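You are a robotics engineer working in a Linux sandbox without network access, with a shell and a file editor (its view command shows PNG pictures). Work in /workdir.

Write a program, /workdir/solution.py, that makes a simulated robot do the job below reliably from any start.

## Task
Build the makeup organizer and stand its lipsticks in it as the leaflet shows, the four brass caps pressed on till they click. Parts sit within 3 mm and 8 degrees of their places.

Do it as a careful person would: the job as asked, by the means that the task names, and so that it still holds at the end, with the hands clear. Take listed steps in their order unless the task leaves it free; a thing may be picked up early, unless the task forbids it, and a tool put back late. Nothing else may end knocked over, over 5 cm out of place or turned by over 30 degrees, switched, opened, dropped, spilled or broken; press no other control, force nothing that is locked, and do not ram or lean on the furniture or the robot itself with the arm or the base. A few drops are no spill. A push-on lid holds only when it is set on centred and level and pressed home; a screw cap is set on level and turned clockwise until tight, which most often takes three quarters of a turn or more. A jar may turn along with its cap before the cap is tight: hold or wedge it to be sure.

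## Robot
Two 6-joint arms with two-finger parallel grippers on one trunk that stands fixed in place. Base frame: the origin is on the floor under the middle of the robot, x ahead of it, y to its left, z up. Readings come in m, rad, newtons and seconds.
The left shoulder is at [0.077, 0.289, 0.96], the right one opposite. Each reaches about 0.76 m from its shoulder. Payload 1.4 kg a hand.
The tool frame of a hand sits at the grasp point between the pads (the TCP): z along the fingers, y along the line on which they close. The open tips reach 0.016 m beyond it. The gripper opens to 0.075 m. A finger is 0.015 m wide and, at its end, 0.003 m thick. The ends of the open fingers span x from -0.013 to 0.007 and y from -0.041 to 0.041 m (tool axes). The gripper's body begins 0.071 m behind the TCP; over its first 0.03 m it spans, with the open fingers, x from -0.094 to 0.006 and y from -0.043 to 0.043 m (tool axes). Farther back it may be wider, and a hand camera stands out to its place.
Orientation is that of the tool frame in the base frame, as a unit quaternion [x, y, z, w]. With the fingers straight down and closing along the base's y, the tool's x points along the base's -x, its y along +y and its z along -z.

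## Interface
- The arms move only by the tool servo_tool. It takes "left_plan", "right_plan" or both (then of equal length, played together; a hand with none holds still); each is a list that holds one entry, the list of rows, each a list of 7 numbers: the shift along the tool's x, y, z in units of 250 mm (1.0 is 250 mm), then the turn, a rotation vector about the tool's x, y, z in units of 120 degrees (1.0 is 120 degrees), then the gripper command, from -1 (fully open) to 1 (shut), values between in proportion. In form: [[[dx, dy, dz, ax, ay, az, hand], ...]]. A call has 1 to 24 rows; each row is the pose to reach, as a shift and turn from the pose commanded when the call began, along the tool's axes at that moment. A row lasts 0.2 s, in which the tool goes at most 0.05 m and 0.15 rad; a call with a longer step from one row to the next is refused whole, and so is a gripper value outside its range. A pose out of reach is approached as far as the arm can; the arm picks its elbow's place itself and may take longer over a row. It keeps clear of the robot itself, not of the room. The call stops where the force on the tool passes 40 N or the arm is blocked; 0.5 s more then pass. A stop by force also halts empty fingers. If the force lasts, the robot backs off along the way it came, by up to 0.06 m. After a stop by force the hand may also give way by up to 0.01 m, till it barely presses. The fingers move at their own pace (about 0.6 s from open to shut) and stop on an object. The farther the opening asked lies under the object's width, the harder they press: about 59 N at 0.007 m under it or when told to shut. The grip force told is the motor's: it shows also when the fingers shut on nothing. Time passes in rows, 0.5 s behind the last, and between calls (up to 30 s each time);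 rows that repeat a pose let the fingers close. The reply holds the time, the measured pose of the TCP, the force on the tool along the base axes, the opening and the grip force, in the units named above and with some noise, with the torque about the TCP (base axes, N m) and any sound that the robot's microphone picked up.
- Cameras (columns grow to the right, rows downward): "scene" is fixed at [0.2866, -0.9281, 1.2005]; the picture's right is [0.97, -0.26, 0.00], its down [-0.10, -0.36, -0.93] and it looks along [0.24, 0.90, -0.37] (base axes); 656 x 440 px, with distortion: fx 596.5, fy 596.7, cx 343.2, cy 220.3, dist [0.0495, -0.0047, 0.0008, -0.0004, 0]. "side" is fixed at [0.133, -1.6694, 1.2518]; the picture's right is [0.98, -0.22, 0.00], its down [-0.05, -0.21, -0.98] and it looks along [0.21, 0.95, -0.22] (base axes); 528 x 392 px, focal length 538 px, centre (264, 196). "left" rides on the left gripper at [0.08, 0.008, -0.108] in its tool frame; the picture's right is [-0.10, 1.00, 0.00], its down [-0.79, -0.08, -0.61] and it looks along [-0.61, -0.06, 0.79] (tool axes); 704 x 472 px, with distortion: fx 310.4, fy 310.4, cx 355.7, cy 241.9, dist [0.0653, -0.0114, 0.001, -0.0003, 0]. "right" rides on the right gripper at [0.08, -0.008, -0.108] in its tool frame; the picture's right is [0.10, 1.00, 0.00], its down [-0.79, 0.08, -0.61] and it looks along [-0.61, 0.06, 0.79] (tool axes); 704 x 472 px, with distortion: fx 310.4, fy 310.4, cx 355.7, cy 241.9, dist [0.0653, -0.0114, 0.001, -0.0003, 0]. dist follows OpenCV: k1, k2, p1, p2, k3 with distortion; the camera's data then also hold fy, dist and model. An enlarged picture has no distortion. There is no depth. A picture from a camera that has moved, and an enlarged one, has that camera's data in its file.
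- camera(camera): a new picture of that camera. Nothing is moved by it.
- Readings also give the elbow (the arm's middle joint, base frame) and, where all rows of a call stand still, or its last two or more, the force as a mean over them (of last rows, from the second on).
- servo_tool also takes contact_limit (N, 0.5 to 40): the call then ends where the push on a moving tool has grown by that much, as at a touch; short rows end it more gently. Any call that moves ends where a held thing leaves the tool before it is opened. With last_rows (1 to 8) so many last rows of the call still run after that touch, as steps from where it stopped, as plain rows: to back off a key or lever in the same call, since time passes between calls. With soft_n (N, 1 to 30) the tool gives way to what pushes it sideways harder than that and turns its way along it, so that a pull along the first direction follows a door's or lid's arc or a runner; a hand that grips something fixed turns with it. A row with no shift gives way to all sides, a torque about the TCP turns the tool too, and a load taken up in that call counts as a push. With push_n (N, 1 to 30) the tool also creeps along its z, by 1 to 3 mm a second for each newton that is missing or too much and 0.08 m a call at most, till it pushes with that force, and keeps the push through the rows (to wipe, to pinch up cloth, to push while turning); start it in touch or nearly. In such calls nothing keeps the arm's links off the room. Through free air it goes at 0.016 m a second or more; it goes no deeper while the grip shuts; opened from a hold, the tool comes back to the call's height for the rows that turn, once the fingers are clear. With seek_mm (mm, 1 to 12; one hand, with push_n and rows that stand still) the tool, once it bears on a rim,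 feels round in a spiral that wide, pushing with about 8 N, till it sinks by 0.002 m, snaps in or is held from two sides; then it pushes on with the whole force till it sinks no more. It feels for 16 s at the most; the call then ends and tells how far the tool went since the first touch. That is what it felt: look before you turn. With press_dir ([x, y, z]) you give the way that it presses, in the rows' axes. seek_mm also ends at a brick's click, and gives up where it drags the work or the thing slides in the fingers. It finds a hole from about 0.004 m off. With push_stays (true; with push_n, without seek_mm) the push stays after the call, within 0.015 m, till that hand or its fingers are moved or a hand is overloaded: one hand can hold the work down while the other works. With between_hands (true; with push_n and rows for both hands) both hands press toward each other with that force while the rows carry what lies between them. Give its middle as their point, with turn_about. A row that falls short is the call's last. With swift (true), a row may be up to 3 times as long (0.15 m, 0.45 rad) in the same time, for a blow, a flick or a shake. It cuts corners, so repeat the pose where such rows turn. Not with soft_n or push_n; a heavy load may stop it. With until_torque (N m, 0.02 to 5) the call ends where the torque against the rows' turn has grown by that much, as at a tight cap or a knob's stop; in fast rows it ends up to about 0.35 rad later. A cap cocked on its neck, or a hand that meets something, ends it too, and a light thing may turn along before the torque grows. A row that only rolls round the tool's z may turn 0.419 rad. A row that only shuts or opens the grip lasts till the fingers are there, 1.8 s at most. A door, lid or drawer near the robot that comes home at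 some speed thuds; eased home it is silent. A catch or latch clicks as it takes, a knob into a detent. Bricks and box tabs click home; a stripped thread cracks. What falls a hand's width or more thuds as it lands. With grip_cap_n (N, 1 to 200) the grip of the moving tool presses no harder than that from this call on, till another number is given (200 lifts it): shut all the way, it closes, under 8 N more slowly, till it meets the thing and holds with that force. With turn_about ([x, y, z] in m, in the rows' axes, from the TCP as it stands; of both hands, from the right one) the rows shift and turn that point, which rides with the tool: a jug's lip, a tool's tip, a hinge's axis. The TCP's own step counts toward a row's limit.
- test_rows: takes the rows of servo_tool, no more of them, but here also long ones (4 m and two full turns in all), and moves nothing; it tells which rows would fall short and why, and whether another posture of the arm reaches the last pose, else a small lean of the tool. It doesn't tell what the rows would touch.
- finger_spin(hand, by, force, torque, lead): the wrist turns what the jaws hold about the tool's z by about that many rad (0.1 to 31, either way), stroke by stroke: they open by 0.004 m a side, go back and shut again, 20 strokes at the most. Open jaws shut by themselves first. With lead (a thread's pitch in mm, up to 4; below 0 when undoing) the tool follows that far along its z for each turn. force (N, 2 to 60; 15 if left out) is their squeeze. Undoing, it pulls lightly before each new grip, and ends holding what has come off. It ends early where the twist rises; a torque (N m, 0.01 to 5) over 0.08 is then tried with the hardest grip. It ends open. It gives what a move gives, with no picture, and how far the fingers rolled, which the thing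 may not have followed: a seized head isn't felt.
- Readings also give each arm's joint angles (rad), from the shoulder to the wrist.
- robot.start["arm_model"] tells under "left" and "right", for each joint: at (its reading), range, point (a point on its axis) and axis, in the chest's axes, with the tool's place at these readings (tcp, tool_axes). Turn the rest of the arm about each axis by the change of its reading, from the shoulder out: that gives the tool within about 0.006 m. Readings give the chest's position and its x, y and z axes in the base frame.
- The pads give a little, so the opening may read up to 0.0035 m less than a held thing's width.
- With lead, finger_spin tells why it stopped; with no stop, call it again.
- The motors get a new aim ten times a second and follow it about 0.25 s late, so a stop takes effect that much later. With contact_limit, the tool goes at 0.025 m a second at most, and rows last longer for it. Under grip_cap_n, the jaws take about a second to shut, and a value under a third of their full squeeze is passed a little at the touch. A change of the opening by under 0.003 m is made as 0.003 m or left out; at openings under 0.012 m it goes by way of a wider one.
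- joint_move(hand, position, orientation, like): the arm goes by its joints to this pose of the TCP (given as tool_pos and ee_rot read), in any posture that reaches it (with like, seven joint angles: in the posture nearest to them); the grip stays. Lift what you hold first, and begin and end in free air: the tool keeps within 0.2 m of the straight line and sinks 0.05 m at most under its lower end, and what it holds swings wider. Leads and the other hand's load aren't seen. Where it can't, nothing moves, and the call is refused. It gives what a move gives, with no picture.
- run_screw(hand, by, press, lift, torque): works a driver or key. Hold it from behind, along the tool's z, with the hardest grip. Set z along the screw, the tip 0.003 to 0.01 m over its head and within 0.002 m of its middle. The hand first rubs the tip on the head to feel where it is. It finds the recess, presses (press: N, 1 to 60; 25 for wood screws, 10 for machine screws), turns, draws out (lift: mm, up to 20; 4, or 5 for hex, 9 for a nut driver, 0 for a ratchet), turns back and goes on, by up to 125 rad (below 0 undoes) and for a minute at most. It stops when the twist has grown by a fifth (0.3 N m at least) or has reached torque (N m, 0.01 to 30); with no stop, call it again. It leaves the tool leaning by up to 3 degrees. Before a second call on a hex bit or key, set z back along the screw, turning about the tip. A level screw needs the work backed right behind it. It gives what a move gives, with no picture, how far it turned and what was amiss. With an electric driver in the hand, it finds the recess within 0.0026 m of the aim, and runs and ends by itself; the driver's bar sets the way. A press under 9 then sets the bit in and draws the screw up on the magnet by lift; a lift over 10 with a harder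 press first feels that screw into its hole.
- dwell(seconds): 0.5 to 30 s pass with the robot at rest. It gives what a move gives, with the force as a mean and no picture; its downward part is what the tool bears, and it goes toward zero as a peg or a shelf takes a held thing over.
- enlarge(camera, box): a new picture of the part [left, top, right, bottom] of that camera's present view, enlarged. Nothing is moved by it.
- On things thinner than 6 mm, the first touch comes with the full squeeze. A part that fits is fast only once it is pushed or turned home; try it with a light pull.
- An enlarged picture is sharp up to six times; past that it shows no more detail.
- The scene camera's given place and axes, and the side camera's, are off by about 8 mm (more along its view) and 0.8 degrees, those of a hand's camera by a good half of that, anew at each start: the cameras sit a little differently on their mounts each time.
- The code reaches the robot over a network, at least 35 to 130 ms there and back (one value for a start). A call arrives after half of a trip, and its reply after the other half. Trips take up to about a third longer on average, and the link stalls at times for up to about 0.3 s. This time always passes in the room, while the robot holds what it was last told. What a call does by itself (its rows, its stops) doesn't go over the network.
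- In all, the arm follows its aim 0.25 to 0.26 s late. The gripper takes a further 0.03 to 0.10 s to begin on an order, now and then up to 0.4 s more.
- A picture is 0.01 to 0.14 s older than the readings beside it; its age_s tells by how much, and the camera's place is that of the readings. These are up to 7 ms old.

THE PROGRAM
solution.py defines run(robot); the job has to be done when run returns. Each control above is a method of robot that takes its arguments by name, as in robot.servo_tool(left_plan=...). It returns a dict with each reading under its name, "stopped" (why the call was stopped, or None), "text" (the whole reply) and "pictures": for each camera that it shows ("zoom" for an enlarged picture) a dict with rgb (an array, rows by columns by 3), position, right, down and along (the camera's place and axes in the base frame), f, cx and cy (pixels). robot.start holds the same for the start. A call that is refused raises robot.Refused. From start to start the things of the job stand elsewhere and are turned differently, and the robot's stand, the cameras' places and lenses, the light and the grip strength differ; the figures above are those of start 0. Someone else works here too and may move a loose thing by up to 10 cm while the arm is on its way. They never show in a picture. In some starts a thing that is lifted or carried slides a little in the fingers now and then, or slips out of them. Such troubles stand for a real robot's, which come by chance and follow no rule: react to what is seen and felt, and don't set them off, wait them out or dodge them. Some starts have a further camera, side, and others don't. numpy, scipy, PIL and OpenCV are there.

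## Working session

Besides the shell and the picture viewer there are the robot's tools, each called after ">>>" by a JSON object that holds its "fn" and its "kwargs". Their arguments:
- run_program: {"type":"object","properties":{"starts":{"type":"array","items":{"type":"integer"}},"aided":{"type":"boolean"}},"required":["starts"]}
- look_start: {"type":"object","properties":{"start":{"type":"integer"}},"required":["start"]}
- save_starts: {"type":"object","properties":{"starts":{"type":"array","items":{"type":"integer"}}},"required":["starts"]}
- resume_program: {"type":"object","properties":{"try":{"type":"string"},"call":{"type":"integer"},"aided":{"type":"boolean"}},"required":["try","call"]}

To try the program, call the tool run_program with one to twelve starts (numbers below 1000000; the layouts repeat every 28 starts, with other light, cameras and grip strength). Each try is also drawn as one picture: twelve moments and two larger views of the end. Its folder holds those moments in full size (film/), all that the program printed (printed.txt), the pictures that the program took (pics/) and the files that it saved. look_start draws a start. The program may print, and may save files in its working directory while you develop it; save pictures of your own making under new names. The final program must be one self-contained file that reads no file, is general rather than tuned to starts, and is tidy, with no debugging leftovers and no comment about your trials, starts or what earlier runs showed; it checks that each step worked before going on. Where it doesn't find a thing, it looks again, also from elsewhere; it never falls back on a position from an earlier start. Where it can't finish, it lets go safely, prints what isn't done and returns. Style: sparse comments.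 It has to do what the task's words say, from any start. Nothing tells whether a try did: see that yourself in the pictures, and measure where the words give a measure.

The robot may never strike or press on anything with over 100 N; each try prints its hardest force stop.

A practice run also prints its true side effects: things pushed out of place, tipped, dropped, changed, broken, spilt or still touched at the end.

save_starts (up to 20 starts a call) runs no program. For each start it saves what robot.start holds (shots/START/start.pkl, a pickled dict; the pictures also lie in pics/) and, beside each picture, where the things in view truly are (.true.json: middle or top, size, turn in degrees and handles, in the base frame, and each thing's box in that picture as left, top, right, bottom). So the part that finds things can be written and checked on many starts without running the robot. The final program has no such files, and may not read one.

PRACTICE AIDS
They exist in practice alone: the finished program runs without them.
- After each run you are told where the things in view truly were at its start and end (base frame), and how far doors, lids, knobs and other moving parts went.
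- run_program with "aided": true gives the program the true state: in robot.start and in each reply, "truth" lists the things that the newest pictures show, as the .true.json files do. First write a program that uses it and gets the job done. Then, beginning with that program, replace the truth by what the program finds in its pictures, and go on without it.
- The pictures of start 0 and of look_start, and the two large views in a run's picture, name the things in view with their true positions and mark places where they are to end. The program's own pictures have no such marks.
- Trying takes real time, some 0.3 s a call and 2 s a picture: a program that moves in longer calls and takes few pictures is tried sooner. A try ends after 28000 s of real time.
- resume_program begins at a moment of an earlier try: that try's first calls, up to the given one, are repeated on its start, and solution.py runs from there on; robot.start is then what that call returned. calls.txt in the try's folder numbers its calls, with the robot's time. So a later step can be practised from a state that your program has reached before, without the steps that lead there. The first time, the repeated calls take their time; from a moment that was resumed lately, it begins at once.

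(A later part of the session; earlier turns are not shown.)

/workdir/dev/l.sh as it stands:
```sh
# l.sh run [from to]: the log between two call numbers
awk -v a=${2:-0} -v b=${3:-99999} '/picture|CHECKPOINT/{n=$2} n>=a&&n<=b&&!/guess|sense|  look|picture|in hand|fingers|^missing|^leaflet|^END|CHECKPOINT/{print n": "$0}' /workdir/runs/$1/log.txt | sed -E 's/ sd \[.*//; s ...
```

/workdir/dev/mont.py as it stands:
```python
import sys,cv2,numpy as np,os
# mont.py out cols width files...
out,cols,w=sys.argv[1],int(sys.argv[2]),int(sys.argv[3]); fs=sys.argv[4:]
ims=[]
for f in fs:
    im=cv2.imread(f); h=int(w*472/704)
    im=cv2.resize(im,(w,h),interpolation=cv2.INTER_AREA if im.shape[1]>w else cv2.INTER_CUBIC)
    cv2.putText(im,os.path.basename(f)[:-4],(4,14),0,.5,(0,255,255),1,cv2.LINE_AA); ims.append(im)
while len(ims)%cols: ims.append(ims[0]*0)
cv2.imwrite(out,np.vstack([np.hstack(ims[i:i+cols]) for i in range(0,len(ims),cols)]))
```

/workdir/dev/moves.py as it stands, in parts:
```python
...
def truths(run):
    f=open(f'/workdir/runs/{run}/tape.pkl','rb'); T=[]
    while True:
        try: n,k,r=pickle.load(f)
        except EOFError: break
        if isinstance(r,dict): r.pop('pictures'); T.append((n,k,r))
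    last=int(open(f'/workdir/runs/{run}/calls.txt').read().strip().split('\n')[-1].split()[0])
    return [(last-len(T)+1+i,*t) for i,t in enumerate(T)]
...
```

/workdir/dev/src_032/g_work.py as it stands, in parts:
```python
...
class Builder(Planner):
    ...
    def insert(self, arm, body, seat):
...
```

View /tmp/m.png

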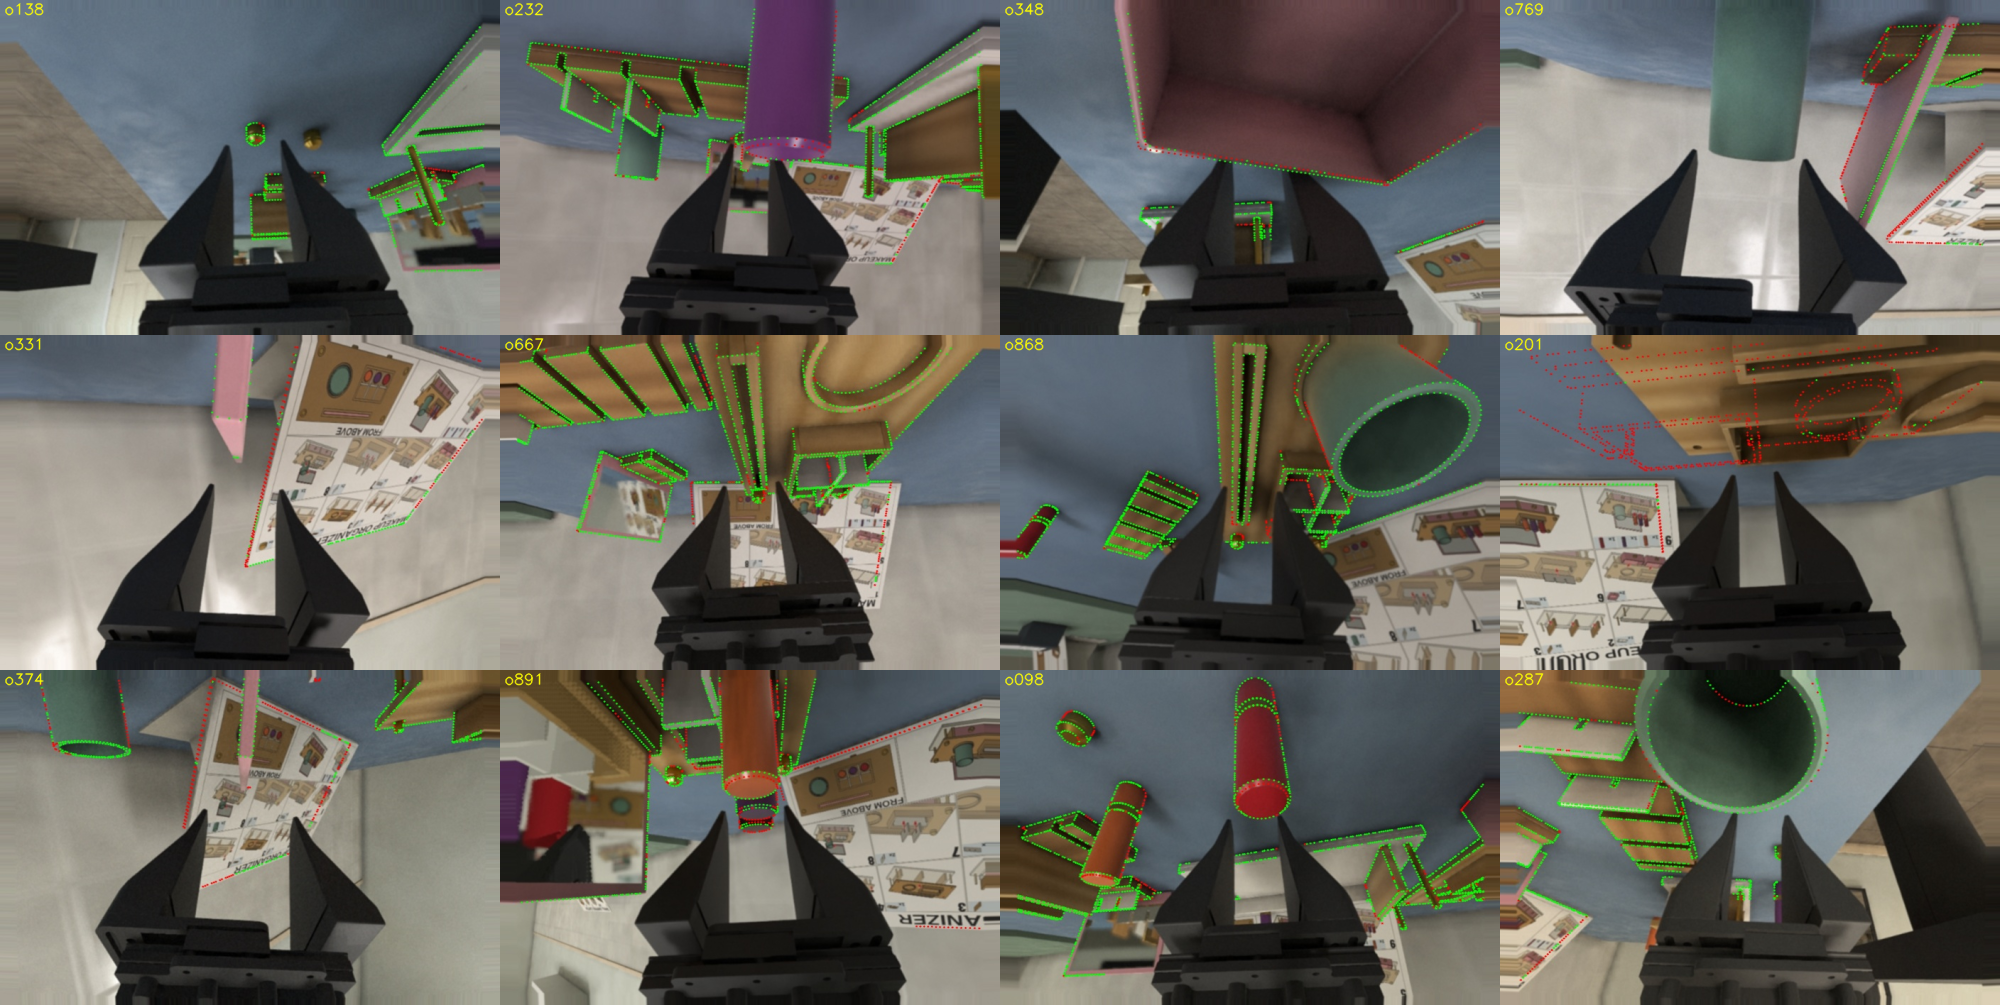

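```bash
cd /workdir; sh dev/l.sh 032_start118 235 300 | grep -v drive | head -24; echo; sh dev/l.sh 032_start124 1060 1270 | grep -v drive | head -70
```

```text
252: placed wall [-0.3 -0.2 0.1 -0.0 0.4 0.4]
252: plan deck left row 177 tilt 57 skew 0 0 cost 2.8 3.2 6.0 seat []
252: refit drawer
255: refit drawer
257: took deck miss 0.5 gap 15.6 56.7
263: EVENT 264 494.9 stopped in row 21 (left hand): the force on the tool passed its limit at 40 N (the readings are from after the stop); the command
263: TROUBLE the left arm was stopped: stopped in row 21 (left hand): the force on the tool passed its limit at 40 N (the readings are from after the 
263: refit drawer
267: refit base
270: refit base
270: refit wall
270: refit orange lipstick
272: watch [ 1.3 -2.2 18.5 0.8 -0.3 -0.6]
273: cross scene True
273: scene [ 2.2 -2.5 18.3 0.8 -0.7 -0.8]
273: refit wall
275: watch [ 0.8 1.4 22.4 0.2 -0.1 -0.0]
276: cross scene True
276: scene [ 0.8 1.3 22.5 0.3 -0.2 -0.0]
276: passed 2 [ 0.8 -1.2 5.9 -0.1 -0.1 -0.1]
276: caught 2 [ 0.6 -1.1 2.6 -0.1 -0.1 -0.1]
287: placed deck [ 0.0 -0.1 0.4 -0.0 0.2 -0.0]
287: plan cap right row 4 tilt 10 skew 0 0 cost 0.4 0.5 0.8 seat []
287: faint purple lipstick

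1061: placed mirror [ 0.1 0.1 0.0 -0.3 0.0 0.1]
1061: plan purple lipstick left row 5 tilt 20 skew 0 0 cost 0.3 0.2 0.5 seat []
1061: refit drawer
1065: took purple lipstick miss 1.3 gap 19.3 26.1
1071: faint cup
1073: faint purple lipstick
1075: watch [-1.4 -0.6 37.8 -0.0 0.1 0. ]
1076: cross scene True
1076: scene [-0.9 -0.1 37.3 -0.1 0.1 0. ]
1076: passed 2 [-0.1 -0.8 5.4 -0.1 -0.1 -0.0]
1076: passed 2 [-0.1 -0.8 5.4 -0.1 -0.1 -0.0]
1076: faint cup
1091: placed purple lipstick [-0.6 -0.0 0.0 0.0 0.1 -0. ]
1091: plan red lipstick left row 5 tilt 20 skew 0 0 cost 0.3 0.2 0.6 seat []
1095: took red lipstick miss 3.4 gap 19.5 21.4
1103: EVENT 1104 1946.4 stopped in row 22 (left hand): the force on the tool passed its limit at 40 N (the readings are from after the stop); the comm
1103: TROUBLE the left arm was stopped: stopped in row 22 (left hand): the force on the tool passed its limit at 40 N (the readings are from after the
1107: refit short divider
1107: refit short divider
1107: faint mirror
1107: refit purple lipstick
1110: faint short divider
1110: faint red lipstick
1112: watch [ 0.1 -3.1 38.3 -0.2 -0.0 -0. ]
1113: cross scene True
1113: scene [ 1.1 -3.0 37.5 -0.3 -0.7 -0. ]
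1113: faint short divider
1113: faint red lipstick
1115: watch [-1.7 -0.5 38.1 -0.0 0.7 0. ]
1116: cross scene True
1116: scene [-0.9 -0.5 37.5 -0.1 0.0 0. ]
1116: passed 2 [-0.8 -1.0 6.3 -0.2 0.3 0.1 ]
1116: passed 2 [-1.0 -0.7 2.9 -0.2 0.3 0.0]
1116: faint short divider
1116: faint cup
1130: placed red lipstick [-1.0 -2. 0.0 0.3 0.1 -0. ]
1130: push right tilt 51 cost 0.8 []
1136: pushed [-1.8 -0.6 3.6 0.5 0.5 -0.3]
1136: pushed [-1.4 0.4 -7.1 -2.7 -0.8 0.2]
1136: refit drawer
1136: refit drawer
1136: faint cup
1148: inspected drawer True True [-1.2 -1.2 -2.3 -0.1 -0.9 0.0] [0.3 0.2 0.1 0.1 0.1 0.3]
1148: plan orange lipstick right row 13 tilt 61 skew 0 0 cost 1.0 1.8 2.8 seat []
1148: faint mirror rack
1148: faint cup
1153: took orange lipstick miss 2.1 gap 19.7 22.0
1153: faint mirror rack
1164: faint cup
1170: watch [-0.6 1.8 43.6 0.4 0.7 -0. ]
1171: cross side True
1171: scene [-0.9 1.9 43.5 0.5 0.6 -0. ]
1171: caught 2 [-1.8 3.9 38.6 0.6 0.5 -0.0]
1171: faint orange lipstick
1178: watch [-0.1 -3.4 31.1 -0.0 1.9 0. ]
1179: cross side True
1179: fixed [-0.3 -3.3 30.9 -0.4 1.0 0. ]
1181: cross left True
1181: scene [-0.4 -2.8 32.2 -0.8 0.4 0. ]
1184: watch [-0.1 1.5 44.2 0.1 -0.0 0. ]
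1185: cross side True
1185: scene [-0.4 1.7 44.1 0.1 0.0 -0. ]
1185: caught 2 [-0.4 4.1 37.6 1.0 0.0 0.1]
1191: watch [ 0.3 2.0 44.1 0.4 0.2 -0. ]
1192: cross side True
1192: fixed [-0.1 2.2 44. 0.4 0.1 -0. ]
1192: faint purple lipstick
1194: cross left True
1194: scene [-1.2 3.1 45.0 0.6 -0.0 0. ]
1197: watch [-0.6 1.9 42.4 0.4 0.3 -0. ]
```

```bash
cd /workdir; cat dev/moves.py | head -30; python - <<'E'
import sys; sys.path.insert(0,'dev')
from moves import truths
import numpy as np
np.set_printoptions(precision=3,suppress=True,linewidth=200)
for run,a,b in (('032_start118',256,268),('032_start124',1094,1108)):
    for i,n,k,r in truths(run):
        if a<=i<=b: print(i,n,len(k.get('left_plan',[[]])[0]),r.get('left_tool_pos'),r.get('left_force'),r.get('left_joint angles'),r.get('right_tool_pos'),str(r.get('stopped'))[:30])
E
ls runs/032_start118/o2[5-7]* runs/032_start124/o1[01][09]* | xargs -n1 basename | tr '\n' ' '
```

```text
# prints how the true poses changed over a run: moves.py run [from to] [name]
import sys,pickle,numpy as np
def truths(run):
    f=open(f'/workdir/runs/{run}/tape.pkl','rb'); T=[]
    while True:
        try: n,k,r=pickle.load(f)
        except EOFError: break
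        if isinstance(r,dict): r.pop('pictures'); T.append((n,k,r))
    last=int(open(f'/workdir/runs/{run}/calls.txt').read().strip().split('\n')[-1].split()[0])
    return [(last-len(T)+1+i,*t) for i,t in enumerate(T)]
if __name__=='__main__':
    run=sys.argv[1]; a,b=(int(sys.argv[2]),int(sys.argv[3])) if len(sys.argv)>3 else (0,9999); name=sys.argv[4] if len(sys.argv)>4 else ''
    known={}
    for i,n,k,r in truths(run):
        out=[]
        for t in r.get('truth',[]):
            L=known.setdefault(t['name'],[]); v=np.r_[t['centre'],t['yaw'],t['tilt']]
            if not any(abs(v-u)[:3].max()<.0015 and abs(v-u)[3:].max()<2 for u in L):
                L.append(v)
                if name in t['name']: out.append('%s %d %d %d y%d t%d'%(t['name'].replace('bamboo ','').replace('organizer ','').replace('small pink ','')[:12],*(v[:3]*1000),*v[3:]))
        if out and a<=i<=b and i: print(i,' | '.join(out))
256 servo_tool 5 [0.5815, 0.2638, 0.7759] [-0.3, 0.6, 1.5] [0.279, 1.171, 0.0, 0.965, 0.962, 2.519, 1.562] [0.2674, -0.514, 1.0165] None
257 camera 0 None None None None None
258 servo_tool 4 [0.5816, 0.2623, 0.7763] [0.2, -0.2, 1.2] [0.284, 1.178, 0.0, 0.953, 0.972, 2.524, 1.569] [0.2674, -0.5139, 1.0163] None
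259 servo_tool 6 [0.5791, 0.2624, 0.7603] [-1.0, 1.3, 1.7] [0.284, 1.199, 0.0, 0.976, 0.934, 2.524, 1.569] [0.2673, -0.5138, 1.0163] None
260 servo_tool 3 [0.5806, 0.2619, 0.7619] [-7.1, 4.0, 2.1] [0.286, 1.203, 0.0, 0.96, 0.942, 2.524, 1.571] [0.2673, -0.5138, 1.0162] None
261 servo_tool 1 [0.5809, 0.2619, 0.7622] [-6.7, 3.6, 1.8] [0.286, 1.206, 0.0, 0.951, 0.951, 2.524, 1.581] [0.2672, -0.5138, 1.0162] None
262 servo_tool 8 [0.5805, 0.2654, 0.7885] [0.8, 0.1, -4.9] [0.279, 1.161, 0.0, 0.937, 1.019, 2.527, 1.581] [0.2671, -0.5138, 1.0162] None
263 camera 0 None None None None None
264 servo_tool 24 [0.5784, 0.164, 0.9116] [3.5, -0.7, -2.8] [0.304, 1.105, 0.0, 0.414, 1.33, 1.892, 0.712] [0.2671, -0.5137, 1.0159] stopped in row 21 (left hand):
265 joint_move 0 [0.5748, 0.1642, 0.9055] [-12.1, 4.2, -3.9] [0.304, 1.1, 0.0, 0.443, 1.325, 1.885, 0.71] [0.2671, -0.5137, 1.0159] None
266 camera 0 None None None None None
267 camera 0 None None None None None
268 servo_tool 24 [0.5498, 0.0252, 0.9383] [3.9, -0.3, -1.4] [0.356, 1.11, 0.0, 0.401, 1.218, 0.859, -0.726] [0.267, -0.5137, 1.0159] None
1094 servo_tool 5 [0.5557, 0.4402, 0.832] [0.8, -0.8, 2.1] [-0.251, 0.843, 0.0, 1.232, 0.66, 1.623, -0.077] [0.301, -0.4784, 1.0106] None
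1095 camera 0 None None None None None
1096 servo_tool 4 [0.5561, 0.4376, 0.8303] [0.1, -0.2, 1.2] [-0.246, 0.846, 0.0, 1.232, 0.66, 1.623, -0.086] [0.301, -0.4785, 1.0106] None
1097 servo_tool 5 [0.5539, 0.4392, 0.8162] [0.0, -1.1, 1.6] [-0.251, 0.857, 0.0, 1.272, 0.609, 1.618, -0.091] [0.301, -0.4785, 1.0106] None
1098 servo_tool 3 [0.5554, 0.4378, 0.8166] [-10.2, -1.4, 0.2] [-0.244, 0.862, 0.0, 1.262, 0.616, 1.628, -0.086] [0.301, -0.4785, 1.0106] None
1099 servo_tool 3 [0.5578, 0.4409, 0.8191] [3.3, 0.6, -1.6] [-0.251, 0.859, 0.0, 1.258, 0.609, 1.625, -0.091] [0.301, -0.4785, 1.0106] None
1100 servo_tool 3 [0.5531, 0.4392, 0.8166] [0.3, 0.5, -0.6] [-0.251, 0.859, 0.0, 1.267, 0.62, 1.623, -0.086] [0.301, -0.4785, 1.0107] None
1101 servo_tool 1 [0.5531, 0.4387, 0.8165] [0.0, -1.1, 0.2] [-0.251, 0.859, 0.0, 1.267, 0.62, 1.618, -0.084] [0.3009, -0.4785, 1.0107] None
1102 servo_tool 8 [0.553, 0.4386, 0.8418] [-0.6, -0.5, -3.7] [-0.251, 0.834, 0.0, 1.206, 0.71, 1.618, -0.084] [0.3009, -0.4785, 1.0107] None
1103 camera 0 None None None None None
1104 servo_tool 24 [0.5741, 0.3714, 1.1184] [-6.0, -1.1, -5.6] [-0.129, 0.702, 0.0, 0.415, 1.302, 1.435, -0.686] [0.301, -0.4783, 1.0106] stopped in row 22 (left hand):
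1105 joint_move 0 [0.5751, 0.3715, 1.1116] [-1.7, -0.6, -3.3] [-0.129, 0.709, 0.0, 0.424, 1.302, 1.433, -0.688] [0.301, -0.4783, 1.0106] None
1106 camera 0 None None None None None
1107 camera 0 None None None None None
1108 servo_tool 24 [0.4204, 0.1829, 1.0032] [-8.1, 0.5, -5.4] [0.312, 0.182, 0.0, 1.545, 1.033, 1.393, -0.735] [0.3011, -0.4782, 1.0106] None
o252.jpg o255.jpg o257.jpg o263.jpg o266.jpg o267.jpg o270.jpg o272.jpg o273.jpg o275.jpg o276.jpg o100.jpg o1000.jpg o1003.jpg o1005.jpg o1091.jpg o1093.jpg o1095.jpg o1103.jpg o1106.jpg o1107.jpg o1191.jpg o1192.jpg o1194.jpg o1197.jpg o1198.jpg 
```

```bash
cd /workdir; sh dev/l.sh 032_start124 1170 1310 | grep -E "drive|caught|plan|TROUB|placed|passed|scene \[" | head -50; python - <<'E'
import sys; sys.path.insert(0,'dev')
from moves import truths
for i,n,k,r in truths('032_start124'):
    if 1168<=i<=1180 and n=='servo_tool': print(i,n,len(k.get('right_plan',[[]])[0]),r.get('right_tool_pos'),r.get('right_force'),r.get('right_joint angles'))
E
python dev/mont.py /tmp/m.png 3 660 runs/032_start124/o{1170,1171,1178,1181,1184,1194}.jpg
```

```text
1171: scene [-0.9 1.9 43.5 0.5 0.6 -0. ]
1171: drive [ 0. 0. 34.5 0. 0. 0. ] [-1.1 1.2 38.5 0.1 0.2 0.2]
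1171: drive [ 0. 0. 30.5 0. 0. 0. ] [-1.8 3.9 38.6 0.6 0.5 -0.0]
1171: caught 2 [-1.8 3.9 38.6 0.6 0.5 -0.0]
1181: scene [-0.4 -2.8 32.2 -0.8 0.4 0. ]
1185: scene [-0.4 1.7 44.1 0.1 0.0 -0. ]
1185: drive [ 0. 0. 31.0 0. 0. 0. ] [-0.4 4.1 37.6 1.0 0.0 0.1]
1185: caught 2 [-0.4 4.1 37.6 1.0 0.0 0.1]
1194: scene [-1.2 3.1 45.0 0.6 -0.0 0. ]
1198: scene [-1.0 2.0 42.2 0.5 0.4 -0. ]
1198: drive [ 0. 0. 31.0 0. 0. 0. ] [-0.6 0.9 34.5 0.3 0.0 0.0]
1198: drive [ 0. 0. 26.5 0. 0. 0. ] [ 0.1 2.3 34.1 0.6 0.0 -0.0]
1198: caught 2 [ 0.1 2.3 34.1 0.6 0.0 -0.0]
1207: scene [ 0.7 3.3 43.5 0.3 0.1 -0. ]
1211: scene [ 0.2 0.7 40.5 0.5 0.3 -0. ]
1211: drive [ 0. 0. 36.5 0. 0. 0. ] [-0.5 3.5 42.0 0.7 0.0 -0.0]
1211: caught 2 [-0.5 3.5 42.0 0.7 0.0 -0.0]
1211: TROUBLE the orange lipstick did not go in 
1223: scene [-1.3 1.4 43.4 1.2 -0.4 0. ]
1223: drive [ 0. 0. 31.0 0. 0. 0. ] [-0.6 2.0 34.3 0.1 0.0 0.1 ]
1223: drive [ 0. 0. 26.3 0. 0. 0. ] [-0.0 1.3 26.7 0.0 0.0 -0.3]
1223: drive [ 0. 0. 18.7 0. 0. 0. ] [-0.4 2.5 25.1 0.6 -0.0 -0.0]
1223: caught 2 [-0.4 2.5 25.1 0.6 -0.0 -0.0]
1233: scene [ 0.7 1.5 35.9 -0.0 -0.1 -0. ]
1233: drive [ 0. 0. 34.8 0. 0. 0. ] [-0.1 0.8 35.1 0.2 -0.0 -0.0]
1233: drive [ 0. 0. 27.1 0. 0. 0. ] [-0.3 2.3 30.7 0.6 0.1 -0.2]
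1233: drive [ 0. 0. 22.7 0. 0. 0. ] [-0.3 2.3 28.1 0.5 0.1 -0.1]
1233: caught 2 [-0.3 2.3 28.1 0.5 0.1 -0.1]
1245: scene [ 0.6 3.8 47.4 0.8 -0.1 0. ]
1249: scene [-0.3 0.9 41.5 0.3 0.2 -0. ]
1249: drive [ 0. 0. 35.2 0. 0. 0. ] [-1.2 2.3 39.7 0.5 0.1 0.1]
1249: drive [ 0. 0. 31.7 0. 0. 0. ] [ 0.7 0.5 32.8 0.1 -0.1 -0.0]
1249: drive [ 0. 0. 24.8 0. 0. 0. ] [-1.6 1.2 28.5 0.3 0.3 -0.0]
1249: drive [ 0. 0. 20.5 0. 0. 0. ] [-0.4 1.9 27.4 0.5 0.1 -0.0]
1249: caught 2 [-0.4 1.9 27.4 0.5 0.1 -0.0]
1261: scene [-0.7 0.9 39.6 0.0 0. -0. ]
1261: drive [ 0. 0. 30.7 0. 0. 0. ] [-0.5 3.3 37.9 0.8 0.1 -0.0]
1261: caught 2 [-0.5 3.3 37.9 0.8 0.1 -0.0]
1261: TROUBLE the orange lipstick did not go in 
1271: drive [ 0. 0. -3. 0. 0. 0.] [-0.0 2.8 1.0 0.7 0.1 -0.1]
1271: drive [ 0. 0. -3. 0. 0. 0.] [ 0.2 3.4 0.8 0.8 0.0 -0.0]
1271: caught 2 [ 0.2 3.4 0.8 0.8 0.0 -0.0]
1282: placed orange lipstick [-1.2 3.0 0.2 -0.0 -0.2 -0. ]
1282: plan orange lipstick right row 14 tilt 65 skew 0 0 cost 1.2 1.8 3.0 seat []
1299: scene [ 3.3 4.0 44.9 0.8 0.6 -0. ]
1302: scene [ 3.0 5.3 46.1 1.0 0.1 -0. ]
1305: scene [ 1.5 -0.1 39.5 -0.1 0.3 0. ]
1305: drive [ 0. 0. 32.6 0. 0. 0. ] [-0.7 1.7 39. 0.4 0.0 0.1]
1305: caught 2 [-0.7 1.7 39. 0.4 0.0 0.1]
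1169 servo_tool 9 [0.4834, 0.1597, 0.9324] [-8.2, -4.0, -0.8] [0.67, 0.899, 0.0, 1.035, 0.316, 0.813, -0.541]
1172 servo_tool 3 [0.4811, 0.1611, 0.932] [-7.6, -4.7, -1.3] [0.674, 0.899, 0.0, 1.03, 0.326, 0.815, -0.552]
1173 servo_tool 3 [0.4805, 0.161, 0.9309] [-4.8, -4.0, 0.0] [0.675, 0.899, 0.0, 1.033, 0.325, 0.815, -0.55]
1174 servo_tool 3 [0.4804, 0.161, 0.9309] [-3.9, -3.0, 0.5] [0.675, 0.899, 0.0, 1.033, 0.325, 0.815, -0.55]
1175 servo_tool 3 [0.4803, 0.1615, 0.9268] [-2.8, -2.6, 0.7] [0.675, 0.906, 0.0, 1.033, 0.321, 0.815, -0.548]
1176 servo_tool 3 [0.4823, 0.1625, 0.9276] [5.0, 3.0, 1.1] [0.675, 0.906, 0.0, 1.042, 0.298, 0.817, -0.539]
1177 servo_tool 4 [0.4781, 0.1592, 0.9214] [0.8, 1.0, -2.0] [0.675, 0.904, 0.0, 1.051, 0.323, 0.82, -0.548]
1180 servo_tool 0 [0.4781, 0.1593, 0.9224] [0.9, 1.8, -2.7] [0.675, 0.902, 0.0, 1.049, 0.323, 0.82, -0.548]
```

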